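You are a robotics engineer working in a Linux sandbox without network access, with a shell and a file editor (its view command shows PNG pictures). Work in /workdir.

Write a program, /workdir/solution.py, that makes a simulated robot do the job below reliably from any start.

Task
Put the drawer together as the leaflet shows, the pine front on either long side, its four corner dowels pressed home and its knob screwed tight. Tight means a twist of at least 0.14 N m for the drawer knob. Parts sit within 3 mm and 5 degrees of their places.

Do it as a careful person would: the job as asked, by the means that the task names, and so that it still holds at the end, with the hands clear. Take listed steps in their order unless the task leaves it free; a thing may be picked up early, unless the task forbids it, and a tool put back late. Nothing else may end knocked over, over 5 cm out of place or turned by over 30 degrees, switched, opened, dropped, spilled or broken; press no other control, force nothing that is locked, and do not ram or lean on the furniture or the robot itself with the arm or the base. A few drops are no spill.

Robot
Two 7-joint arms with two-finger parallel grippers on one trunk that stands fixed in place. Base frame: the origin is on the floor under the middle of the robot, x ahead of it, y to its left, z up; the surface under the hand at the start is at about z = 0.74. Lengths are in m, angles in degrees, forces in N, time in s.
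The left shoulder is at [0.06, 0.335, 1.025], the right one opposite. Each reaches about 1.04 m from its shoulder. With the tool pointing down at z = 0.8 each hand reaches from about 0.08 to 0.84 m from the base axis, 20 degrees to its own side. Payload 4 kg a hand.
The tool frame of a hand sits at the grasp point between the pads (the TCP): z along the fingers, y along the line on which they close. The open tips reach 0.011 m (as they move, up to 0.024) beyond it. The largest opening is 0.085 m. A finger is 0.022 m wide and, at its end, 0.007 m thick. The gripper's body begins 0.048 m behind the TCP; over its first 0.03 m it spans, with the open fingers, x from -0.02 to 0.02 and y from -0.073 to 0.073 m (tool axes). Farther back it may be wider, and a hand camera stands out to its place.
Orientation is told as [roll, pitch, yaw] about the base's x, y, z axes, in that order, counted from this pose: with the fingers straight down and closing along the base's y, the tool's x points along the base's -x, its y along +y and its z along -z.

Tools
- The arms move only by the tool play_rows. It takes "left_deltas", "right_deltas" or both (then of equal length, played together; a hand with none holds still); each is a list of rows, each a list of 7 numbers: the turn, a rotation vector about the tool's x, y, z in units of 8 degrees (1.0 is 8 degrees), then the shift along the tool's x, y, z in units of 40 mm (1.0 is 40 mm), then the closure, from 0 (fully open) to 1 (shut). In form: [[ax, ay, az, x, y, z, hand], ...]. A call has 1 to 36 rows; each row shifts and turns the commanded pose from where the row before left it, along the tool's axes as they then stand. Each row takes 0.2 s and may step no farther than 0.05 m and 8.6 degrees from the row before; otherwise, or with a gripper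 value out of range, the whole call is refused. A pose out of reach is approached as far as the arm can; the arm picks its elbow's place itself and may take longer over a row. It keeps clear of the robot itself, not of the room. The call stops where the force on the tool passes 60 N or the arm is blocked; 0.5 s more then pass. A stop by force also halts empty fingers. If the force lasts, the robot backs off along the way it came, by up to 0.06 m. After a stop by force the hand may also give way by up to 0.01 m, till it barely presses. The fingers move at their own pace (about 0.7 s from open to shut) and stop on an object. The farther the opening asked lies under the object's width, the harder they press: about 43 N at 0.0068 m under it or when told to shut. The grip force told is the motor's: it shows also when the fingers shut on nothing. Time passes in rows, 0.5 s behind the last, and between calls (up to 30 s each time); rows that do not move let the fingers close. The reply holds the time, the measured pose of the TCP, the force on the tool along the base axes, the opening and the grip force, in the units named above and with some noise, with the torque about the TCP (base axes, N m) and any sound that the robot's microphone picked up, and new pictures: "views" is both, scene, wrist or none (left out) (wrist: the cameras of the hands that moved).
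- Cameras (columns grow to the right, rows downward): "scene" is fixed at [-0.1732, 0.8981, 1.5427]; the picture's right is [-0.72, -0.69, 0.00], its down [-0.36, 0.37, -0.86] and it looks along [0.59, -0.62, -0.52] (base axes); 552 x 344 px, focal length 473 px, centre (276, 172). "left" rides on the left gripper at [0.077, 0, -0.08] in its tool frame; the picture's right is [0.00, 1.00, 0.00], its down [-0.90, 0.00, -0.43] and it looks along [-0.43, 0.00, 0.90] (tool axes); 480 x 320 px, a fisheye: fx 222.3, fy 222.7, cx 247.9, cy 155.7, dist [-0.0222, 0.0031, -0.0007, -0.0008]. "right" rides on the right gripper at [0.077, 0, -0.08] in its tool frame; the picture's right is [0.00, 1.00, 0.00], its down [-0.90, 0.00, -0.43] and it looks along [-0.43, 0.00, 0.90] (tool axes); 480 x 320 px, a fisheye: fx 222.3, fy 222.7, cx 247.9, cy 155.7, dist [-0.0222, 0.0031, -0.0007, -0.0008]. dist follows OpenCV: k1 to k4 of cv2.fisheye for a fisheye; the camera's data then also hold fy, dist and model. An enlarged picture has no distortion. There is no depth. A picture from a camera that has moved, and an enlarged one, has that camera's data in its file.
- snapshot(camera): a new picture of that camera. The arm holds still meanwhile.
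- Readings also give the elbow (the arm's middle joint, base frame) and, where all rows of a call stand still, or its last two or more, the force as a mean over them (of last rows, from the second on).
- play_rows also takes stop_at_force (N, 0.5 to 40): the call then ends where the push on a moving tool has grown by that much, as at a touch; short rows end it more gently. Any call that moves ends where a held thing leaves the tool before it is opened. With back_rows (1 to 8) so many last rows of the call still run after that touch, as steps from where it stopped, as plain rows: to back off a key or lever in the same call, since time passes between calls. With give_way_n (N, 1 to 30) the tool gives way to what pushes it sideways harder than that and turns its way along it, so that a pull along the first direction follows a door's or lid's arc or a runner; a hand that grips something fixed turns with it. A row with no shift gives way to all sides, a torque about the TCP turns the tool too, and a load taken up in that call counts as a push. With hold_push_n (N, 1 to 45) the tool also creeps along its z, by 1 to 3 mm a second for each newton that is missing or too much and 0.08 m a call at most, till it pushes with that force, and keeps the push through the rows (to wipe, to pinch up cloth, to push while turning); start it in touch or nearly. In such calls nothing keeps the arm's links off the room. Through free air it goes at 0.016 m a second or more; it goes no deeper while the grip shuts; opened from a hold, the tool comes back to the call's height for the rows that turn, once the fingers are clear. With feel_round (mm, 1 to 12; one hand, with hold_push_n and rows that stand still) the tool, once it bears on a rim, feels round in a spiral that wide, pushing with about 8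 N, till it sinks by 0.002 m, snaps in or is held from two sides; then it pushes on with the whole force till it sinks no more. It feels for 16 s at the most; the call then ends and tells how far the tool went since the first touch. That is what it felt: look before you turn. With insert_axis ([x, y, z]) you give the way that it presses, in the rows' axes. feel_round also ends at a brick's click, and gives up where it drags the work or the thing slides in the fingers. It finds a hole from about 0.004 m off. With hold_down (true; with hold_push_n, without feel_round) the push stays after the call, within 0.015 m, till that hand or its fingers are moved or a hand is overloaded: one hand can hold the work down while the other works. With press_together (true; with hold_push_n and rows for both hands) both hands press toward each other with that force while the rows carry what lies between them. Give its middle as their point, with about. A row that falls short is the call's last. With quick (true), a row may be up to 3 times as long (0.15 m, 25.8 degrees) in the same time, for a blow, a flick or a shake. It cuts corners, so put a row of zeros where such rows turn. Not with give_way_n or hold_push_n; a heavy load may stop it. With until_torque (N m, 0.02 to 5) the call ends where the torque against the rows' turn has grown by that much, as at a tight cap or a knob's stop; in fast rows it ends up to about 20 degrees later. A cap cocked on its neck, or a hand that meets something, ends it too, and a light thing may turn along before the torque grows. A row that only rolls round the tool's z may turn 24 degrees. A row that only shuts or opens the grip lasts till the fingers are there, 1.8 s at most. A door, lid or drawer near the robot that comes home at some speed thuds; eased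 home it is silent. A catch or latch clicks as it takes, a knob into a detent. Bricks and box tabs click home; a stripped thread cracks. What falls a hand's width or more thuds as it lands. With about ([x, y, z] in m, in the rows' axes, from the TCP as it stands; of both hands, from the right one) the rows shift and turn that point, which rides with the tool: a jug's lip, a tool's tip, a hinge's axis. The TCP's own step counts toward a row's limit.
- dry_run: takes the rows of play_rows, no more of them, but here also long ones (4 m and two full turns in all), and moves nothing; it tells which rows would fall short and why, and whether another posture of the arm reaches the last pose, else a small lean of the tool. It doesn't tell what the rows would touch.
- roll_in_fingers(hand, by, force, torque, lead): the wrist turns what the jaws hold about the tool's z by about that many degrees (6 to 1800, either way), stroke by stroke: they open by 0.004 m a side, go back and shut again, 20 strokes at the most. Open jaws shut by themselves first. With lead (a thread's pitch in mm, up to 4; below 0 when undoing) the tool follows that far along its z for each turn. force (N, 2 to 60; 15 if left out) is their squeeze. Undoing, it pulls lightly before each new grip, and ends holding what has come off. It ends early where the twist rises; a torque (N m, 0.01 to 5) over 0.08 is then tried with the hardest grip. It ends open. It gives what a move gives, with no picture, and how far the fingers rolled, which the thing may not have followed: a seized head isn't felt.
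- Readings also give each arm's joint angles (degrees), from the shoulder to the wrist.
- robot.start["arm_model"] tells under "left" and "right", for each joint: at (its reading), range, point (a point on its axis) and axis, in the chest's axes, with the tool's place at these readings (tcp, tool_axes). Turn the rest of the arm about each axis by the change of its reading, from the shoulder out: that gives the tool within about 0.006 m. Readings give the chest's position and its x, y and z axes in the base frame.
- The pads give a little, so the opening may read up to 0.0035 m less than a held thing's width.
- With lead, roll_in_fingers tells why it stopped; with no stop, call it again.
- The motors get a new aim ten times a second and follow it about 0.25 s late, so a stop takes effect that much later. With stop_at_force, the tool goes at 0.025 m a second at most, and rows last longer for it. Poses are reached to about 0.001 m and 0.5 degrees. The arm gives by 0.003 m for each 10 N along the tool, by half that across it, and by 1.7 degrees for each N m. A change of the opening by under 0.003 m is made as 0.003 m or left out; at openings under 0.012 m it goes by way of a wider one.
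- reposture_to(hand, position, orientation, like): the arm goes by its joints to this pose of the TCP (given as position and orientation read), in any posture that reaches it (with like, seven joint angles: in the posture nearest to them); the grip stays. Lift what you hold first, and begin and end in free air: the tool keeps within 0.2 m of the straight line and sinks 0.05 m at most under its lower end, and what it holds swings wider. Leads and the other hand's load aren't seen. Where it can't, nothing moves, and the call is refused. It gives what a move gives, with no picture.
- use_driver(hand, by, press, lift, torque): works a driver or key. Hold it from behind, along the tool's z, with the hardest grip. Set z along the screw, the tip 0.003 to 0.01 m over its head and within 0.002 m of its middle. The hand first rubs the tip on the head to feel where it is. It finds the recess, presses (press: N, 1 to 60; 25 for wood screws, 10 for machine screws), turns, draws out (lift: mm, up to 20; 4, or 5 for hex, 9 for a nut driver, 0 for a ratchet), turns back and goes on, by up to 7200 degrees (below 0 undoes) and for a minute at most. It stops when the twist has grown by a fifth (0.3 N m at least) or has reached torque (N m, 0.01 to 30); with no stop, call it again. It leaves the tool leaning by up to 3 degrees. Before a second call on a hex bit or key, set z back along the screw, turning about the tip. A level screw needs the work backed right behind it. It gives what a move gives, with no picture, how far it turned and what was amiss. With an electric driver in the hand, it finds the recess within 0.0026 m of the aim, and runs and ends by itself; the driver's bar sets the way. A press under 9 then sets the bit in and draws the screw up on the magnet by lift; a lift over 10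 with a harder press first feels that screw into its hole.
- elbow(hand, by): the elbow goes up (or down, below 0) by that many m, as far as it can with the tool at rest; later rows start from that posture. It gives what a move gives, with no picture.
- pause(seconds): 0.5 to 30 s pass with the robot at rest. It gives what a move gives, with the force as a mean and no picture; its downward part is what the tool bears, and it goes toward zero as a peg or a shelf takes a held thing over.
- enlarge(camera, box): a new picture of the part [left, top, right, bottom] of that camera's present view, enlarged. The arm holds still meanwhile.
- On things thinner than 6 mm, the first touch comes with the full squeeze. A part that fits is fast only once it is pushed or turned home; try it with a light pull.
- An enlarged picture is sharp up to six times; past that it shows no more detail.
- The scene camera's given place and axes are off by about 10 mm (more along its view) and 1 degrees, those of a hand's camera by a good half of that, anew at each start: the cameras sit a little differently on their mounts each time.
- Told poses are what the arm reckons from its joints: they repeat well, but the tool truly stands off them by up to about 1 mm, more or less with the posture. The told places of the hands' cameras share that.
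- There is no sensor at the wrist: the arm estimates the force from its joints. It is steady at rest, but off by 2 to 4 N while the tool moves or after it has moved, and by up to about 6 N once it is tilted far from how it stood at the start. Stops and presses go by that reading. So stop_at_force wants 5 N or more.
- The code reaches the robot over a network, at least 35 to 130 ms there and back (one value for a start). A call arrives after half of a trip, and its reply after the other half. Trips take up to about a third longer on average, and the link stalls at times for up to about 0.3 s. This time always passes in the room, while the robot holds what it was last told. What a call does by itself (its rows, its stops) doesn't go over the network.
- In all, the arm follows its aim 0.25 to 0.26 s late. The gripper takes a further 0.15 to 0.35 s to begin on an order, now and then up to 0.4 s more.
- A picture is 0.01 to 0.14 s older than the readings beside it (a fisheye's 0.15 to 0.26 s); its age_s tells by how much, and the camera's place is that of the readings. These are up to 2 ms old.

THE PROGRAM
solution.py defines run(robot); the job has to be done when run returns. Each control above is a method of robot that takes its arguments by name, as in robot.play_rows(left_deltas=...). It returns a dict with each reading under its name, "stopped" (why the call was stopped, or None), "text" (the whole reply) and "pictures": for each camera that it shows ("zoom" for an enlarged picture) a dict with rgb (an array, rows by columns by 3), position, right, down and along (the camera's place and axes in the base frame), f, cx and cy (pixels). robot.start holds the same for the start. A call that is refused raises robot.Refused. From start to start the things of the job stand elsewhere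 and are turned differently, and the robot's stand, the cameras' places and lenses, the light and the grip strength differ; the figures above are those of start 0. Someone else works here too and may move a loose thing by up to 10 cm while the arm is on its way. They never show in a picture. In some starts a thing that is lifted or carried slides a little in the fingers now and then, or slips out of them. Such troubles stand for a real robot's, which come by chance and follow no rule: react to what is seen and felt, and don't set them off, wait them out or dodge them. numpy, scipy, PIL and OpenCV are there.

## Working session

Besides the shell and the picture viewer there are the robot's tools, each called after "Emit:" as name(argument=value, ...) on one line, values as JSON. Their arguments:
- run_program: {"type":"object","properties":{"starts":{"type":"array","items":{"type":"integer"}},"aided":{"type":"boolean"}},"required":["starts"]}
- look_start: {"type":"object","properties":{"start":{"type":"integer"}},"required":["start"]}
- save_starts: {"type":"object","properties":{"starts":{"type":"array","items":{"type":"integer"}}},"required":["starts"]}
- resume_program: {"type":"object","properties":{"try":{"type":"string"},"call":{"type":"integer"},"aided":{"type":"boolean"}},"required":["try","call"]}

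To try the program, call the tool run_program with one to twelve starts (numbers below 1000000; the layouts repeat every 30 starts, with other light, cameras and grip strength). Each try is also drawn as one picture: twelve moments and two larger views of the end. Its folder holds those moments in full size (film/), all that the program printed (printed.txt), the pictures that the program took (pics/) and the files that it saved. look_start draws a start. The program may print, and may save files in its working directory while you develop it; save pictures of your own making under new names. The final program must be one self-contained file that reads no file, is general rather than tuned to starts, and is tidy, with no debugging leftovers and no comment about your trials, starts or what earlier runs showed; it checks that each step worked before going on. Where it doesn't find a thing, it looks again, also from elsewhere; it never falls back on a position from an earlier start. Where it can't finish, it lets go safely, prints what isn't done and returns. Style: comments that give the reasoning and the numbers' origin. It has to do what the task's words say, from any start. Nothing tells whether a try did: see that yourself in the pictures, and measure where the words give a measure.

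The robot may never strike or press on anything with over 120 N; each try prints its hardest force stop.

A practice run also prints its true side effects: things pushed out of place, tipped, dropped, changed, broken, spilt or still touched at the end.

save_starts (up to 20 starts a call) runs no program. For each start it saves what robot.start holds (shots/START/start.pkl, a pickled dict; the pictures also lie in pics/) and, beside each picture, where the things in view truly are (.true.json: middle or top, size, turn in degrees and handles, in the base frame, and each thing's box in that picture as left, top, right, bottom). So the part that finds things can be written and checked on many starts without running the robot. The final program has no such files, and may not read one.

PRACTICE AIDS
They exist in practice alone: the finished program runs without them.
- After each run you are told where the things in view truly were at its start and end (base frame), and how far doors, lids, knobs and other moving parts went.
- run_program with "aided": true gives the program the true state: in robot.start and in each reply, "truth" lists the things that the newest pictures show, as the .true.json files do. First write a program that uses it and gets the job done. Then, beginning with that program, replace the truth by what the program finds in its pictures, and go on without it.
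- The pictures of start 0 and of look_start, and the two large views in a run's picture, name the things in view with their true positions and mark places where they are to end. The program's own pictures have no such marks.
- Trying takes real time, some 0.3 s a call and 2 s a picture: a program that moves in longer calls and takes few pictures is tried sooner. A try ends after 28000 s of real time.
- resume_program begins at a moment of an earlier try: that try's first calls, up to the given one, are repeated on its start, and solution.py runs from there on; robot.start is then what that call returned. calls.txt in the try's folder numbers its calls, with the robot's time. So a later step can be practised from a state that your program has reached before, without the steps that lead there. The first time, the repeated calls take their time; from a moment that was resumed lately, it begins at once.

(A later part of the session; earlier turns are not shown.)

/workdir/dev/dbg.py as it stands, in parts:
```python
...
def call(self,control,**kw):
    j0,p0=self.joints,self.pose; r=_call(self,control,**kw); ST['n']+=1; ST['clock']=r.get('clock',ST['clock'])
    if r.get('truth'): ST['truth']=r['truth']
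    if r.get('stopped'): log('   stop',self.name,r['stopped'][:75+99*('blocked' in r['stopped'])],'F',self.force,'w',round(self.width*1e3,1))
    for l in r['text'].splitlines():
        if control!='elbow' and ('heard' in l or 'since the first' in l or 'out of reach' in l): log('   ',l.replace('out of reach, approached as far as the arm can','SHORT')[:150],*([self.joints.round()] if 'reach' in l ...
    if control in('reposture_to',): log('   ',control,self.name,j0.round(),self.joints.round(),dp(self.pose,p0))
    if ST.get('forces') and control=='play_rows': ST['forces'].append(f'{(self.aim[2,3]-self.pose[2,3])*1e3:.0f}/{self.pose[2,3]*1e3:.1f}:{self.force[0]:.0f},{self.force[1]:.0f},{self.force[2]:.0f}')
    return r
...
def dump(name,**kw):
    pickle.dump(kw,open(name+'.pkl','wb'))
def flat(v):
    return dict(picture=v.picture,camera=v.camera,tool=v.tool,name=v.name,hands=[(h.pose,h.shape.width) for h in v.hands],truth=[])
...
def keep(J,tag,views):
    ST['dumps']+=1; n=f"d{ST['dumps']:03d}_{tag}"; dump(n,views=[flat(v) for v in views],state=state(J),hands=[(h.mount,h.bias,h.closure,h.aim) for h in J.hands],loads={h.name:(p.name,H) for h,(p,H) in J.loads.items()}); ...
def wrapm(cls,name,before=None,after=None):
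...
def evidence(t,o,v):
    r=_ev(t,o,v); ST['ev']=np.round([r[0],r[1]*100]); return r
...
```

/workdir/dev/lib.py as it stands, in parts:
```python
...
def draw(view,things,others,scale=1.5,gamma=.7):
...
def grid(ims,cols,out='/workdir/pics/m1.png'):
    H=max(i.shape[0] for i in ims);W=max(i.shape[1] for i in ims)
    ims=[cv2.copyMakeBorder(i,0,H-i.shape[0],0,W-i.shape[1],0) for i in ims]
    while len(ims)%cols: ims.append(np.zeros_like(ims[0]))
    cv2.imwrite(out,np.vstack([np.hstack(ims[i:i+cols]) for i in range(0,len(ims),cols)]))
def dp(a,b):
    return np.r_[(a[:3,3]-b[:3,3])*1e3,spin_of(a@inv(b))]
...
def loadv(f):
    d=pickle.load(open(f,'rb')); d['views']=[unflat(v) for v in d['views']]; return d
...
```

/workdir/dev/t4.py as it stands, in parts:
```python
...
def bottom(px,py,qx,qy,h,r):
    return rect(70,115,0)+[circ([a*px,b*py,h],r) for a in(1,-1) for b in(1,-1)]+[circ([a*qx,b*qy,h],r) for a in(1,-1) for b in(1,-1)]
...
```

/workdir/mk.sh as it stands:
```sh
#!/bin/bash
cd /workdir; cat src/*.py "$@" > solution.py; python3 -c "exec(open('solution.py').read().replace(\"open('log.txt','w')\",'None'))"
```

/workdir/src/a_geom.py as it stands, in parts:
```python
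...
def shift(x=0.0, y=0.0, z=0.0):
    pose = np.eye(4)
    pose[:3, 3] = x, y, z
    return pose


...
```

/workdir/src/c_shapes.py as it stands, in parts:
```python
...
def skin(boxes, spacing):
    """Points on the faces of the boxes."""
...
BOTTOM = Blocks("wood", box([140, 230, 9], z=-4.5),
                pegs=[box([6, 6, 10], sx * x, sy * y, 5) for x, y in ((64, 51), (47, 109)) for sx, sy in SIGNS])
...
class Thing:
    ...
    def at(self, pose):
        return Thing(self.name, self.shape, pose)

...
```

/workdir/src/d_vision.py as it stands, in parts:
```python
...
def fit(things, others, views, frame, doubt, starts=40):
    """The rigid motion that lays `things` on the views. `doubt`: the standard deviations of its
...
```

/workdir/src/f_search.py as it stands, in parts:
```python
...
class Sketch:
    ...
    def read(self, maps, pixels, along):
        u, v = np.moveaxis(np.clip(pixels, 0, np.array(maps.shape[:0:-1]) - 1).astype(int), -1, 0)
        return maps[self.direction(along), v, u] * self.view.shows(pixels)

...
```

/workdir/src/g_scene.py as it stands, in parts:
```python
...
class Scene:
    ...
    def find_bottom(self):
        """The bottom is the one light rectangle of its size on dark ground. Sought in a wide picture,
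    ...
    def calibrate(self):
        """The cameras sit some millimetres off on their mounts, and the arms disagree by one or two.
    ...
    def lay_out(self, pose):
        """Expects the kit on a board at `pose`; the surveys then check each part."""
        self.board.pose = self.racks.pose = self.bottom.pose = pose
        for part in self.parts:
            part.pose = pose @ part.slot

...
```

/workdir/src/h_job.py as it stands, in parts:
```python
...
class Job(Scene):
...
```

```bash
cd /workdir && awk '/INSTALL dowel 1/{p=1} p' runs/039_start16/log.txt | grep -v -E "follow|flips|survey|watch|register" | cut -c1-220 | head -100
```

```text
[169 321s 304r] INSTALL dowel 1 [715.1 283.  781.2] x[100   0   0] z[  0   0 100]
[169 321s 305r]  pick cost 0.9 w6 [7. 7.] grip [-3.8  0.  29.5] x[97  0 26] z[ 26   0 -97] | left [711.9 284.9 810.7] lean[ -7.4 -12.9] b-30 left [547.3   3.4 841. ] lean[-10.6 -10.6] b-45
[171 325s 308r]   confirm dowel 1  [ 0.6  0.5 -0.3  0.   0.1  0. ] [12. 78.] 
[174 330s 311r]   grasp 6.0 [-0.9 -0.4  0.9]
[176 333s 315r] DROP dowel 1 0.5 [ -9.8 -15.1  85.9]
[177 334s 315r] RECOVER dowel 1 Mishap('dropped')
[190 364s 339r]   seek dowel 1 ('[641.1 151.8 767.8] x[   0    0 -100] z[52 86  0]', [45.56, 0.91]) d017_seek
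[190 364s 339r]   now dowel 1 False [24.6 43.   3.3] truth [[0.024, 0.044, 0.003]]
[190 364s 339r] INSTALL dowel 1 [641.1 151.8 767.8] x[   0    0 -100] z[52 86  0]
[190 364s 341r]  pick cost 5.9 w6 [7.] grip [-23.6   0.  -16.7] x[ 26   0 -97] z[97  0 26] | left [632.4 137.5 791.3] lean[13.1 -7.7] b-121
[192 373s 346r]   confirm dowel 1  [ 0.1  0.4 -0.6  0.2 -0.1  0.4] [19. 74.] 
[197 380s 351r]   grasp 6.0 [-1.  -0.2  0.7]
[198 381s 352r]  handover cost 0.9 grip [-3.8  0.  29.5] x[97  0 26] z[ 26   0 -97] | left [425.3 136.4 799.1] lean[-46.2   3.9] b100 right [431.3  86.9 805.3] lean[43.8 12.9] b-89 | right [550.8  -3.4 841. ] lean[14.5 -
[204 398s 368r]   sight [ 0.9 -0.2 -1.  -0.   0.1 -0.2] [23. 76.] rel seat [-126.8  110.5   -4.4] d018_sight
[207 399s 370r]   sight [ 0.4  0.2 -0.6  0.  -0.   0.1] [20. 74.] rel seat [-126.6  111.3   -4.3] d019_sight
[210 404s 376r]   grasp 6.0 [ 1.3 -0.4 -0.1]
[214 418s 390r] DROP dowel 1 0.97 [ -64.1 -108.9   86. ]
[215 420s 391r] RECOVER dowel 1 Mishap('dropped')
[226 442s 413r]   seek dowel 1 NOT FOUND d020_seek
[237 472s 438r]   seek dowel 1 ('[543.8 -21.2 760.7] x[ -6  26 -96] z[ 13 -96 -27]', [33.35, 0.55]) d021_seek
[237 472s 438r]   now dowel 1 False [ -72.7 -130.1   -3.7] truth [[-0.073, -0.129, -0.006]]
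[237 472s 438r] INSTALL dowel 1 [543.8 -21.2 760.7] x[ -6  26 -96] z[ 13 -96 -27]
[237 472s 440r] RECOVER dowel 1 Mishap('there is no room to grip the dowel 1')
[246 488s 453r]   confirm dowel 1 LOST [ 0.  0.  0.  0.  0. -0.] [37. 51.] 
[248 495s 460r]   seek dowel 1 NOT FOUND d022_seek
[259 521s 483r]   seek dowel 1 ('[541.2 -21.2 758.8] x[   0   -8 -100] z[-13  99  -8]', [40.83, 0.74]) d023_seek
[259 521s 483r]   now dowel 1 False [ -77.1 -130.5   -5.6] truth [[-0.075, -0.129, -0.006]]
[259 521s 483r] INSTALL dowel 1 [541.2 -21.2 758.8] x[   0   -8 -100] z[-13  99  -8]
[259 521s 485r] RECOVER dowel 1 Mishap('there is no room to grip the dowel 1')
[268 540s 500r]   confirm dowel 1  [-0.2  0.3  0.8  0.1  0.   0.1] [42. 63.] 
[268 540s 500r]   now dowel 1 False [ -77.2 -130.3   -4.9] truth [[-0.074, -0.129, -0.006]]
[268 540s 500r] SKIP dowel 1 [539.9 -21.3 759.6] x[   0   -8 -100] z[-13  99  -8] False d024_skip
[268 540s 500r] INSTALL dowel 2 [767.2 282.4 781.2] x[100  -1   0] z[  0   0 100]
[268 540s 501r]  pick cost 1.1 w6 [7. 7.] grip [-6.9  0.  28. ] x[87  0 50] z[ 50   0 -87] | left [762.3 287.3 809.2] lean[-21.2 -21.1] b-45 left [676.9   5.6 839.5] lean[-26.1 -14.8] b-60
[270 547s 505r]   confirm dowel 2  [-0.8 -0.1  0.1 -0.3 -0.   0. ] [11. 87.] 
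[274 552s 510r]   grasp 6.0 [-1.1  1.1  0.6]
[276 556s 514r] DROP dowel 2 0.74 [ 74.3 -74.   84.1]
[277 557s 514r] RECOVER dowel 2 Mishap('dropped')
[288 580s 535r]   seek dowel 2 NOT FOUND d025_seek
[300 611s 563r]   seek dowel 2 ('[719.5 107.9 759.5] x[   0    0 -100] z[  -7 -100    0]', [41.6, 0.58]) d026_seek
[300 611s 563r]   now dowel 2 False [103.2  -1.5  -5. ] truth [[0.103, -0.0, -0.006]]
[300 611s 563r] INSTALL dowel 2 [719.5 107.9 759.5] x[   0    0 -100] z[  -7 -100    0]
[300 611s 565r]  pick cost 13.0 w43 [7. 7.] grip [-19.2  -2.    0. ] x[  0 100   0] z[100   0   0] | left [717.5 108.  778.6] lean[0.2 0.1] b-4 left [424.3 201.5 765.6] lean[-0.  0.] b-30
[302 618s 569r]   confirm dowel 2  [ 0.6  0.   0.3 -0.3  0.  -0.1] [21. 61.] 
[305 623s 574r]   grasp 42.7 [0.2 0.7 0.7]
[306 624s 576r]  set down left [424.3 201.5 765.6] lean[-0.  0.] b-30
[308 630s 582r]    stop left stopped in row 6 (left hand): the force on the tool changed by as much as w F [-0.4  0.8  0.6] w 42.7
[308 630s 582r]   let go [-253.5  198.9  -47.4] [-0.4  0.8  0.6]
[310 633s 584r] RECOVER dowel 2 Mishap('the dowel 2 had to be laid down for another grip')
[319 647s 597r]   seek dowel 2 ('[425.8 200.9 742.9] x[  -1   -2 -100] z[-50 -86   2]', [41.4, 0.82]) d027_seek
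[319 647s 597r]   now dowel 2 False [-190.    93.   -21.6] truth [[-0.192, 0.092, -0.021]]
[319 647s 597r] INSTALL dowel 2 [425.8 200.9 742.9] x[  -1   -2 -100] z[-50 -86   2]
[319 647s 599r]  pick cost 1.1 w6 [7.] grip [-21.9   0.   12. ] x[   0    0 -100] z[100   0   0] | left [420.  190.9 765.1] lean[-1.   0.5] b60
[321 654s 603r]   confirm dowel 2  [-1.2 -1.1  0.3 -0.1  0.  -0.1] [18. 81.] 
[325 660s 607r]   grasp 6.0 [-1.2  0.3  0.2]
[326 661s 608r]  handover cost 1.1 grip [ -3.8   0.  -29.5] x[ 97   0 -26] z[26  0 97] | left [423.  130.9 846.6] lean[-35.4  10.7] b-62 right [440.8  89.3 850. ] lean[37.8 35. ] b-80 | right [675.7  -3.5 841. ] lean[  7
[331 673s 622r]   sight [ 0.1 -0.5 -0.2  0.   0.3  0.2] [29. 57.] rel seat [-253.   111.1   42.5] d028_sight
[334 674s 624r]   sight [ 0.1 -0.  -0.2  0.   0.3  0.1] [28. 58.] rel seat [-252.8  111.    42.7] d029_sight
[340 683s 632r]   grasp 6.0 [ 0.2 -0.8 -0.4]
[344 695s 643r] DROP dowel 2 0.86 [  50.5 -103.1   85.6]
[345 696s 644r] RECOVER dowel 2 Mishap('dropped')
[357 726s 669r]   seek dowel 2 ('[649.6  21.8 768.1] x[   0    0 -100] z[-99  14   0]', [27.26, 0.9]) d030_seek
[357 726s 669r]   now dowel 2 False [ 33.4 -87.8   3.6] truth [[0.034, -0.088, 0.003]]
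[357 726s 669r] INSTALL dowel 2 [649.6  21.8 768.1] x[   0    0 -100] z[-99  14   0]
[357 726s 670r] RECOVER dowel 2 Mishap('there is no room to grip the dowel 2')
[366 748s 686r]   now dowel 2 False [ 32.6 -87.1   3.6] truth [[0.033, -0.087, 0.002]]
[366 748s 686r] INSTALL dowel 2 [649.2  21.9 768.1] x[   0    0 -100] z[-99  14   0]
[366 748s 687r] RECOVER dowel 2 Mishap('there is no room to grip the dowel 2')
[375 770s 703r]   now dowel 2 False [ 32.4 -87.1   3.6] truth [[0.033, -0.087, 0.002]]
[375 770s 703r] SKIP dowel 2 [649.   21.9 768.1] x[   0    0 -100] z[-99  14   0] False d031_skip
[375 770s 703r] INSTALL dowel 3 [766.4 321.4 781.1] x[100   0   0] z[  0   0 100]
[375 770s 703r]  pick cost 1.0 w6 [7. 7.] grip [-3.8  0.  29.5] x[97  0 26] z[ 26   0 -97] | left [762.6 321.5 810.7] lean[ -0.1 -15. ] b-0 left [678.6 214.9 841.1] lean[ 10.6 -10.7] b45
[377 777s 707r]   confirm dowel 3  [-0.7 -0.1 -0.5 -0.  -0.   0. ] [10. 77.] 
[381 782s 712r]   grasp 6.0 [-0.4  1.3  0.9]
[383 786s 717r] DROP dowel 3 0.62 [ 85.8 135.2  85. ]
[384 787s 718r] RECOVER dowel 3 Mishap('dropped')
[395 806s 735r]   seek dowel 3 ('[724.4 237.3 758.8] x[   1    0 -100] z[91 42  1]', [42.57, 0.66]) d032_seek
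[395 806s 736r]   now dowel 3 False [108.8 128.5  -5.7] truth [[0.108, 0.128, -0.007]]
[395 806s 736r] INSTALL dowel 3 [724.4 237.3 758.8] x[   1    0 -100] z[91 42  1]
[395 806s 737r]  pick cost 2.3 w6 [7.] grip [ 21.9   0.  -12. ] x[  0   0 100] z[-100    0    0] | left [713.2 232.2 780.6] lean[ 0.2 -0.7] b25
[397 813s 741r]   confirm dowel 3  [ 0.6 -0.4  0.7 -0.1  0.2 -0.3] [18. 87.] 
[402 820s 745r]   grasp 6.0 [0.  0.6 1.4]
[403 821s 746r]  handover cost 2.8 grip [-14.    0.   28.1] x[71  0 71] z[ 71   0 -71] | left [420.9 135.3 878.4] lean[-66.8  19.4] b-46 right [443.2  86.6 884.3] lean[79.3 32. ] b57 | right [673.4 205.2 839.7] lean[ 38.
[409 835s 763r]   sight [-0.3 -0.2  0.1  0.  -0.4  0.1] [27. 73.] rel seat [-255.7 -105.8   84.1] d033_sight
[412 836s 765r]   sight [-0.1  0.   0.3 -0.  -0.2 -0.2] [26. 67.] rel seat [-255.9 -106.    84. ] d034_sight
[416 843s 771r]   grasp 6.0 [ 0.   0.  -0.6]
[420 852s 780r]     heard: thud
[420 852s 780r] DROP dowel 3 0.26 [-51.1  65.3  93.5]
[421 853s 781r] RECOVER dowel 3 Mishap('dropped')
[433 880s 801r]   seek dowel 3 ('[674.9 135.  792.9] x[ 88 -48  -1] z[  -1    0 -100]', [36.44, 0.84]) d035_seek
[433 880s 801r]   now dowel 3 False [58.7 25.8 28.4] truth []
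[433 880s 801r] INSTALL dowel 3 [674.9 135.  792.9] x[ 88 -48  -1] z[  -1    0 -100]
[433 880s 802r] RECOVER dowel 3 Mishap('there is no room to grip the dowel 3')
[442 896s 815r]   confirm dowel 3  [-0.4 -0.2 -0.2 -0.1  0.   0. ] [19. 60.] 
[442 896s 815r]   now dowel 3 False [59.2 25.4 28.2] truth []
[442 896s 815r] INSTALL dowel 3 [675.3 134.7 792.7] x[ 88 -48  -1] z[  -1    0 -100]
[442 896s 817r] RECOVER dowel 3 Mishap('there is no room to grip the dowel 3')
[451 914s 831r]   confirm dowel 3  [-0.4 -0.   0.1 -0.2  0.4  0. ] [21. 61.] 
[451 914s 831r]   now dowel 3 False [58.8 25.4 28.2] truth []
[451 914s 831r] SKIP dowel 3 [674.9 134.7 792.7] x[ 88 -48  -1] z[  -1    0 -100] False d036_skip
```

```bash
cd /workdir && awk '/SKIP dowel 3/{p=1} p' runs/039_start16/log.txt | grep -E "DROP|now|RECOVER|SKIP|thud" | cut -c1-160; cat dev/show.py | head -40; python3 dev/show.py 039_start16 0.8 d035:x d030:x; ls runs/039_start2/pics | head -30
```

```text
[451 914s 831r] SKIP dowel 3 [674.9 134.7 792.7] x[ 88 -48  -1] z[  -1    0 -100] False d036_skip
[461 930s 845r] DROP dowel 4 0.15 [ 33.9 171.8  85.2]
[462 931s 847r] RECOVER dowel 4 Mishap('dropped')
[473 952s 865r]   now dowel 4 False [100.5 211.8  16.4] truth [[0.1, 0.213, 0.016]]
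[480 966s 877r] DROP dowel 4 0.54 [-30.8 129.9  85.5]
[481 967s 877r] RECOVER dowel 4 Mishap('dropped')
[490 983s 894r]   now dowel 4 False [-145.7   65.7  -20.8] truth [[-0.147, 0.066, -0.022]]
[496 999s 906r] RECOVER dowel 4 Mishap('the fingers did not get the dowel 4')
[505 1015s 919r]   now dowel 4 False [-143.4   74.   -21.2] truth [[-0.143, 0.075, -0.022]]
# python3 dev/show.py RUN d001[:name] ...  overlays of the stored state on the stored views
exec(open('/workdir/dev/lib.py').read())
def load(run,tag):
    f=glob.glob(f'/workdir/runs/{run}/{tag}*.pkl')[0]; d=loadv(f); W=world(np.eye(4))
    for t,(n,p,l,s) in zip(W,d['state']): t.pose=p; t.lost=l; t.seated=s
    return d['views'],W
if __name__=='__main__' and 'show' in sys.argv[0]:
    ims=[]; sc=float(sys.argv[2])
    for a in sys.argv[3:]:
        tag,_,nm=a.partition(':'); V,W=load(sys.argv[1],tag); W=[t for t in W if not t.lost]
        T=[t for t in W if nm in t.name]; O=[t for t in W if t not in T]
        ims+=[draw(v,T,O,sc,.85) if T else cv2.resize(v.picture['rgb'][:,:,::-1],None,fx=sc,fy=sc) for v in V]
    grid(ims,int(1650/480/sc))
000_left.json
000_left.png
000_right.json
000_right.png
000_scene.json
000_scene.png
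005_right.json
005_right.png
007_zoom.json
007_zoom.png
010_zoom.json
010_zoom.png
014_zoom.json
014_zoom.png
018_zoom.json
018_zoom.png
021_zoom.json
021_zoom.png
023_zoom.json
023_zoom.png
027_zoom.json
027_zoom.png
030_zoom.json
030_zoom.png
032_zoom.json
032_zoom.png
035_zoom.json
035_zoom.png
046_zoom.json
046_zoom.png
```

View /workdir/pics/m1.png

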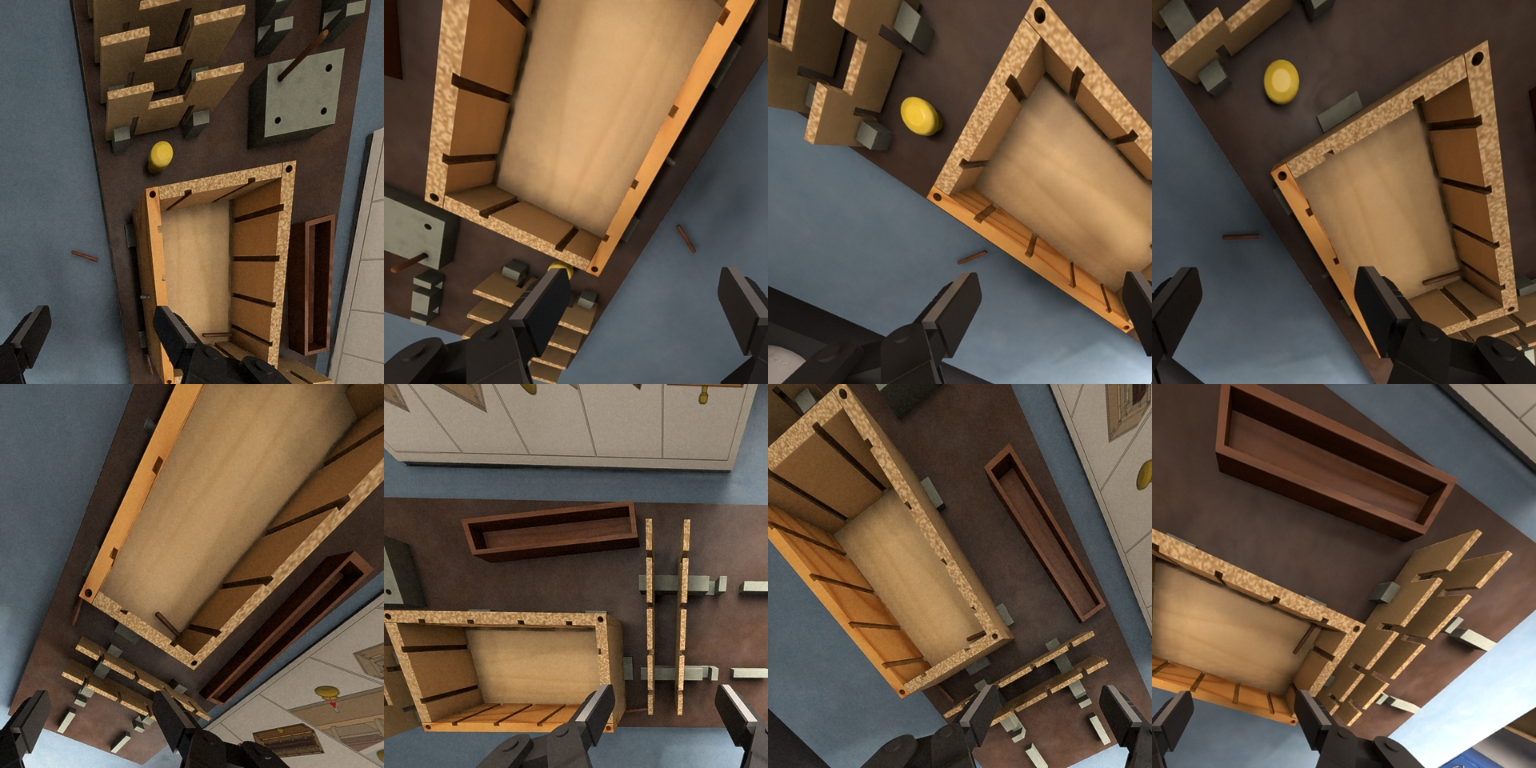

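```bash
cd /workdir && cat dev/lib.py | head -50; python3 - <<'EOF'
import re
s=open('/workdir/dev/dbg.py').read()
s=s.replace("    if r.get('truth'): ST['truth']=r['truth']\n","    if r.get('truth'): ST['truth']=r['truth']; ST['truths']=(ST.get('truths',[])+[r['truth']])[-5:]\n")
s=s.replace("views=[flat(v) for v in views],state","truths=ST.get('truths'),views=[flat(v) for v in views],state")
open('/workdir/dev/dbg.py','w').write(s)
EOF
cat > dev/c1.py <<'EOF'
def run(robot):
    try:
        J=Job(robot); J.lay_out(J.find_bottom()); V=[]; lk=J.look
        def look(*a): V.append(lk(*a)); return V[-1]
        J.look=look; P=J.bottom.pose
        try: J.calibrate()
        finally: dump('cal',views=[flat(v) for v in V],first=P,truths=ST.get('truths'))
        T=[t['centre'] for tt in ST['truths'] for t in tt if 'bottom' in t['name']]
        print(len(V),(J.bottom.middle-T[0])*1e3,J.hands[0].bias*1e3)
    except Exception: print(traceback.format_exc()[-600:])
EOF
./mk.sh dev/dbg.py dev/c1.py
```

```text
import glob,pickle,time,json,sys
for f in sorted(glob.glob('/workdir/src/*.py')): exec(compile(open(f).read(),f,'exec'))
np.set_printoptions(precision=2,suppress=True,linewidth=200)
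def draw(view,things,others,scale=1.5,gamma=.7):
    im=cv2.resize((255*(view.image[:,:,::-1]/255)**gamma).astype(np.uint8),None,fx=scale,fy=scale,interpolation=cv2.INTER_CUBIC)
    e=Edges(view,things,others); z=np.zeros(len(e.weight))
    if len(z):
        a=agreement(z,*e.measure(z+3),z+1)[0]
        for m,t,k,w in zip(e.middle,e.along,a,e.weight):
            p,q=[tuple(int(x) for x in ((m+s*t)*scale-.5)*16) for s in(-.3,.3)]
            cv2.line(im,p,q,(0,255,0) if k>.5 else (255,128,0) if w<.3 else (0,0,255),1,cv2.LINE_AA,4)
    return im
def grid(ims,cols,out='/workdir/pics/m1.png'):
    H=max(i.shape[0] for i in ims);W=max(i.shape[1] for i in ims)
    ims=[cv2.copyMakeBorder(i,0,H-i.shape[0],0,W-i.shape[1],0) for i in ims]
    while len(ims)%cols: ims.append(np.zeros_like(ims[0]))
    cv2.imwrite(out,np.vstack([np.hstack(ims[i:i+cols]) for i in range(0,len(ims),cols)]))
def dp(a,b):
    return np.r_[(a[:3,3]-b[:3,3])*1e3,spin_of(a@inv(b))]
def unflat(d):
    v=View.__new__(View); v.picture=d['picture']; v.camera=d['camera']; v.tool=d['tool']; v.name=d['name']; v.truth=d['truth']
    v.image=v.picture['rgb'].astype(np.float32); v.hands=[Thing('h',hull_at(w),p) for p,w in d['hands']]; return v
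def loadv(f):
    d=pickle.load(open(f,'rb')); d['views']=[unflat(v) for v in d['views']]; return d
def world(D,truth=()):
    P=kit()
    for p in P:
        p.pose=D@p.slot
        for t in truth:
            if p.name in('trough','knob','back') and p.name in t['name']: p.pose=shift(*t['centre'])@turn('z',t['yaw'])
    return [Thing('board',BOARD,D),Thing('racks',RACKS,D),Thing('bottom',BOTTOM,D)]+P
```

Emit:
run_program(starts=[2,17,21,28], aided=true)

```text
start 2: the program ran to its end; ended at 98 s after 34 calls; force stops 0; side effects: none; picture: runs/040_start2/film.png
truly, at the start (base frame, m): drawer side middle [0.75, 0.275, 0.782], turned -90.0 degrees; drawer side middle [0.75, 0.227, 0.782], turned 90.0 degrees; drawer back middle [0.67, -0.28, 0.782], turned 0.0 degrees; pine drawer front middle [0.67, -0.35, 0.779], turned 0.0 degrees; long divider middle [0.67, -0.2, 0.78], turned 0.0 degrees; long divider middle [0.67, -0.238, 0.78], turned 0.0 degrees; short divider middle [0.585, 0.275, 0.78], turned -90.0 degrees; short divider middle [0.585, 0.237, 0.78], turned -90.0 degrees; short divider middle [0.585, 0.199, 0.78], turned -90.0 degrees; short divider middle [0.585, 0.161, 0.78], turned -90.0 degrees; pencil trough middle [0.725, -0.011, 0.764], turned -89.0 degrees; drawer knob middle [0.545, 0.12, 0.767], turned -90.0 degrees; walnut dowel middle [0.715, 0.172, 0.78], turned -90.0 degrees; walnut dowel middle [0.765, 0.172, 0.78], turned -90.0 degrees; walnut dowel middle [0.715, 0.134, 0.78], turned -90.0 degrees; walnut dowel middle [0.765, 0.134, 0.78], turned -90.0 degrees
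truly, at the end (base frame, m): drawer side middle [0.75, 0.275, 0.782], turned -90.0 degrees; drawer side middle [0.75, 0.227, 0.782], turned 90.0 degrees; drawer back middle [0.67, -0.28, 0.782], turned 0.0 degrees; pine drawer front middle [0.67, -0.35, 0.779], turned 0.0 degrees; long divider middle [0.67, -0.2, 0.78], turned 0.0 degrees; long divider middle [0.67, -0.238, 0.78], turned 0.0 degrees; short divider middle [0.585, 0.275, 0.78], turned -90.0 degrees; short divider middle [0.585, 0.237, 0.78], turned -90.0 degrees; short divider middle [0.585, 0.199, 0.78], turned -90.0 degrees; short divider middle [0.585, 0.161, 0.78], turned -90.0 degrees; pencil trough middle [0.725, -0.011, 0.764], turned -89.0 degrees; drawer knob middle [0.545, 0.12, 0.767], turned -90.0 degrees; drawer bottom middle [0.615, -0.04, 0.764], turned -90.0 degrees; drawer board middle [0.67, -0.04, 0.756], turned -90.0 degrees; drawer leaflet middle [0.948, -0.006, 0.873], turned -90.0 degrees
Traceback (most recent call last):
  File "solution.py", line 1902, in run
    print(len(V),(J.bottom.middle-T[0])*1e3,J.hands[0].bias*1e3)
                                  ~^^^
IndexError: list index out of range

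start 17: the program ran to its end; ended at 137 s after 46 calls; force stops 0; side effects: none; picture: runs/040_start17/film.png
truly, at the start (base frame, m): drawer side middle [0.75, 0.325, 0.782], turned -90.0 degrees; drawer side middle [0.75, 0.277, 0.782], turned 90.0 degrees; drawer back middle [0.67, -0.23, 0.782], turned 0.0 degrees; pine drawer front middle [0.67, -0.3, 0.779], turned 0.0 degrees; long divider middle [0.67, -0.15, 0.78], turned 0.0 degrees; long divider middle [0.67, -0.188, 0.78], turned 0.0 degrees; short divider middle [0.585, 0.325, 0.78], turned -90.0 degrees; short divider middle [0.585, 0.287, 0.78], turned -90.0 degrees; short divider middle [0.585, 0.249, 0.78], turned -90.0 degrees; short divider middle [0.585, 0.211, 0.78], turned -90.0 degrees; pencil trough middle [0.765, 0.01, 0.764], turned -90.0 degrees; drawer knob middle [0.545, 0.17, 0.767], turned -90.0 degrees; walnut dowel middle [0.715, 0.222, 0.78], turned -90.0 degrees; walnut dowel middle [0.765, 0.222, 0.78], turned -90.0 degrees; walnut dowel middle [0.715, 0.184, 0.78], turned -90.0 degrees; walnut dowel middle [0.765, 0.184, 0.78], turned -90.0 degrees
truly, at the end (base frame, m): drawer side middle [0.75, 0.325, 0.782], turned -90.0 degrees; drawer side middle [0.75, 0.277, 0.782], turned 90.0 degrees; drawer back middle [0.67, -0.23, 0.782], turned 0.0 degrees; pine drawer front middle [0.67, -0.3, 0.779], turned 0.0 degrees; long divider middle [0.67, -0.15, 0.78], turned 0.0 degrees; long divider middle [0.67, -0.188, 0.78], turned 0.0 degrees; short divider middle [0.585, 0.325, 0.78], turned -90.0 degrees; short divider middle [0.585, 0.287, 0.78], turned -90.0 degrees; short divider middle [0.585, 0.249, 0.78], turned -90.0 degrees; short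 divider middle [0.585, 0.211, 0.78], turned -90.0 degrees; pencil trough middle [0.765, 0.01, 0.764], turned -90.0 degrees; drawer knob middle [0.545, 0.17, 0.767], turned -90.0 degrees; walnut dowel middle [0.715, 0.222, 0.78], turned -90.0 degrees; walnut dowel middle [0.765, 0.222, 0.78], turned -90.0 degrees; walnut dowel middle [0.715, 0.184, 0.78], turned -90.0 degrees; walnut dowel middle [0.765, 0.184, 0.78], turned -90.0 degrees
Traceback (most recent call last):
  File "solution.py", line 1902, in run
    print(len(V),(J.bottom.middle-T[0])*1e3,J.hands[0].bias*1e3)
                                  ~^^^
IndexError: list index out of range

start 21: the program ran to its end; ended at 108 s after 36 calls; force stops 0; side effects: none; picture: runs/040_start21/film.png
truly, at the start (base frame, m): drawer side middle [0.7, 0.425, 0.782], turned -90.0 degrees; drawer side middle [0.7, 0.377, 0.782], turned 90.0 degrees; drawer back middle [0.62, -0.13, 0.782], turned 0.0 degrees; pine drawer front middle [0.62, -0.2, 0.779], turned 0.0 degrees; long divider middle [0.62, -0.05, 0.78], turned 0.0 degrees; long divider middle [0.62, -0.088, 0.78], turned 0.0 degrees; short divider middle [0.535, 0.425, 0.78], turned -90.0 degrees; short divider middle [0.535, 0.387, 0.78], turned -90.0 degrees; short divider middle [0.535, 0.349, 0.78], turned -90.0 degrees; short divider middle [0.535, 0.311, 0.78], turned -90.0 degrees; pencil trough middle [0.682, 0.078, 0.764], turned -88.0 degrees; drawer knob middle [0.495, 0.27, 0.767], turned -90.0 degrees; walnut dowel middle [0.665, 0.322, 0.78], turned -90.0 degrees; walnut dowel middle [0.665, 0.284, 0.78], turned -90.0 degrees; walnut dowel middle [0.715, 0.284, 0.78], turned -90.0 degrees; drawer bottom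 middle [0.565, 0.11, 0.764], turned -90.0 degrees
truly, at the end (base frame, m): drawer side middle [0.7, 0.425, 0.782], turned -90.0 degrees; drawer side middle [0.7, 0.377, 0.782], turned 90.0 degrees; drawer back middle [0.62, -0.13, 0.782], turned 0.0 degrees; pine drawer front middle [0.62, -0.2, 0.779], turned 0.0 degrees; long divider middle [0.62, -0.05, 0.78], turned 0.0 degrees; long divider middle [0.62, -0.088, 0.78], turned 0.0 degrees; short divider middle [0.535, 0.425, 0.78], turned -90.0 degrees; short divider middle [0.535, 0.387, 0.78], turned -90.0 degrees; short divider middle [0.535, 0.349, 0.78], turned -90.0 degrees; short divider middle [0.535, 0.311, 0.78], turned -90.0 degrees; pencil trough middle [0.682, 0.078, 0.764], turned -88.0 degrees; drawer knob middle [0.495, 0.27, 0.767], turned -90.0 degrees; walnut dowel middle [0.665, 0.322, 0.78], turned -90.0 degrees; walnut dowel middle [0.665, 0.284, 0.78], turned -90.0 degrees; walnut dowel middle [0.715, 0.284, 0.78], turned -90.0 degrees; drawer bottom middle [0.565, 0.11, 0.764], turned -90.0 degrees
Traceback (most recent call last):
  File "solution.py", line 1902, in run
    print(len(V),(J.bottom.middle-T[0])*1e3,J.hands[0].bias*1e3)
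                                  ~^^^
IndexError: list index out of range

start 28: the program ran to its end; ended at 92 s after 33 calls; force stops 0; side effects: none; picture: runs/040_start28/film.png
truly, at the start (base frame, m): drawer side middle [0.75, 0.375, 0.782], turned -90.0 degrees; drawer side middle [0.75, 0.327, 0.782], turned 90.0 degrees; drawer back middle [0.67, -0.18, 0.782], turned 0.0 degrees; pine drawer front middle [0.67, -0.25, 0.779], turned 0.0 degrees; long divider middle [0.67, -0.1, 0.78], turned 0.0 degrees; long divider middle [0.67, -0.138, 0.78], turned 0.0 degrees; short divider middle [0.585, 0.375, 0.78], turned -90.0 degrees; short divider middle [0.585, 0.337, 0.78], turned -90.0 degrees; short divider middle [0.585, 0.299, 0.78], turned -90.0 degrees; short divider middle [0.585, 0.261, 0.78], turned -90.0 degrees; pencil trough middle [0.765, 0.06, 0.764], turned -90.0 degrees; drawer knob middle [0.545, 0.22, 0.767], turned -90.0 degrees; walnut dowel middle [0.715, 0.272, 0.78], turned -90.0 degrees; walnut dowel middle [0.765, 0.272, 0.78], turned -90.0 degrees; walnut dowel middle [0.715, 0.234, 0.78], turned -90.0 degrees; walnut dowel middle [0.765, 0.234, 0.78], turned -90.0 degrees
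truly, at the end (base frame, m): drawer side middle [0.75, 0.375, 0.782], turned -90.0 degrees; drawer side middle [0.75, 0.327, 0.782], turned 90.0 degrees; drawer back middle [0.67, -0.18, 0.782], turned 0.0 degrees; pine drawer front middle [0.67, -0.25, 0.779], turned 0.0 degrees; long divider middle [0.67, -0.1, 0.78], turned 0.0 degrees; long divider middle [0.67, -0.138, 0.78], turned 0.0 degrees; short divider middle [0.585, 0.375, 0.78], turned -90.0 degrees; short divider middle [0.585, 0.337, 0.78], turned -90.0 degrees; short divider middle [0.585, 0.299, 0.78], turned -90.0 degrees; short divider middle [0.585, 0.261, 0.78], turned -90.0 degrees; pencil trough middle [0.765, 0.06, 0.764], turned -90.0 degrees; drawer knob middle [0.545, 0.22, 0.767], turned -90.0 degrees; walnut dowel middle [0.715, 0.272, 0.78], turned -90.0 degrees; walnut dowel middle [0.765, 0.272, 0.78], turned -90.0 degrees; walnut dowel middle [0.715, 0.234, 0.78], turned -90.0 degrees; walnut dowel middle [0.765, 0.234, 0.78], turned -90.0 degrees
Traceback (most recent call last):
  File "solution.py", line 1902, in run
    print(len(V),(J.bottom.middle-T[0])*1e3,J.hands[0].bias*1e3)
                                  ~^^^
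IndexError: list index out of range
```

```bash
cd /workdir && cat > dev/t32.py <<'EOF'
exec(open('/workdir/dev/lib.py').read())
TRUE={2:(.615,-.04),17:(.615,.01),21:(.565,.11),28:(.615,.06)}
corners=skin(BOTTOM.bounds[None]*[1,1,0],1.0); ims=[]
for n in TRUE:
    d=loadv(f'/workdir/runs/040_start{n}/cal.pkl'); B=Thing('bottom',BOTTOM,d['first']); T=shift(*TRUE[n],.764); print(n,'first',dp(B.pose,T))
    for v in d['views']:
        s=B.at(fit([B],[],[v],B.pose,[7,7,5,.8,.8,1.2],150)@B.pose); e=evidence([s],[],[v])
        if n in(2,21): print('  ',v.name,dp(s.pose,T),np.round(e,2))
        else: print(round(e[1],2),end=' ')
        if n==2: ims.append(draw(v,[s],[],.66,.85))
grid(ims,5)
EOF
python3 dev/t32.py
```

```text
2 first [-6.91  9.69  0.    0.    0.    0.56]
   right [-9.71  4.18 -1.59  0.08  0.59  0.52] [89.75  0.97]
   right [-6.98 -7.22 -0.6  -0.53  0.37  0.48] [89.77  0.97]
   right [-8.76 -2.18 -3.97 -0.39  0.21  0.72] [80.97  0.96]
   right [-0.27  9.01 -4.89 -0.03  1.22  0.49] [101.26   0.82]
   right [ 0.29 10.26 -0.52  0.56  0.21  0.49] [89.88  0.97]
   right [-9.13  3.87  0.55  0.23  0.74  0.39] [106.83   0.97]
   left [-11.42  -5.71   2.49  -0.59   0.82  -0.01] [88.79  0.98]
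   left [ 1.99  1.88  2.95 -0.98  0.04  0.11] [89.89  0.67]
   left [-1.22  2.32 -4.17 -0.76 -0.18 -0.56] [100.62   0.59]
   left [-10.22  -5.2   -2.52  -0.78   1.35  -0.78] [109.6    0.82]
   left [-11.01   5.35  -1.48   0.28   0.79  -0.6 ] [83.4   0.97]
   left [-9.27  7.76  2.81  0.62  0.85  0.11] [88.47  0.98]
17 first [-5.68 -1.67  0.    0.    0.    0.22]
0.97 0.97 0.98 0.76 0.81 0.97 0.96 0.97 0.97 0.8 0.76 0.97 0.98 0.97 21 first [-6.05 -3.54  0.    0.    0.    0.15]
   right [-1.87 -8.22 -3.43  0.1   0.1  -0.01] [90.15  0.96]
   right [ 8.22 -5.44 -2.76 -0.07  0.07 -0.06] [89.82  0.97]
   right [ 5.9  -4.14 -7.11  0.07  0.09  0.14] [84.47  0.95]
   right [ 1.17 -5.9  -7.81  0.5   0.39  0.3 ] [108.47   0.84]
   right [-5.19 -3.85 -7.07  0.25 -0.07  0.15] [100.6    0.78]
   right [-9.24  0.14 -2.28  0.28 -0.14 -0.07] [108.59   0.92]
   left [0.54 1.59 7.37 0.59 0.6  0.31] [89.25  0.97]
   left [ 0.31  2.54  7.   -0.39  0.86  0.25] [89.98  0.97]
   left [-2.02  2.    6.88 -0.03  0.81  0.61] [103.6    0.79]
   left [ 2.64  4.23  6.91  0.97 -0.27  0.58] [84.91  0.97]
   left [-0.49 -1.42  7.35  0.86 -0.28  0.23] [88.51  0.97]
   left [ 2.86 -0.26  6.94  0.6   0.67  0.18] [92.15  0.97]
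28 first [ 1.72 -2.94  0.    0.    0.   -0.37]
0.97 0.98 0.98 0.84 0.84 0.97 0.95 0.95 0.81 0.95 0.95 0.95 
```

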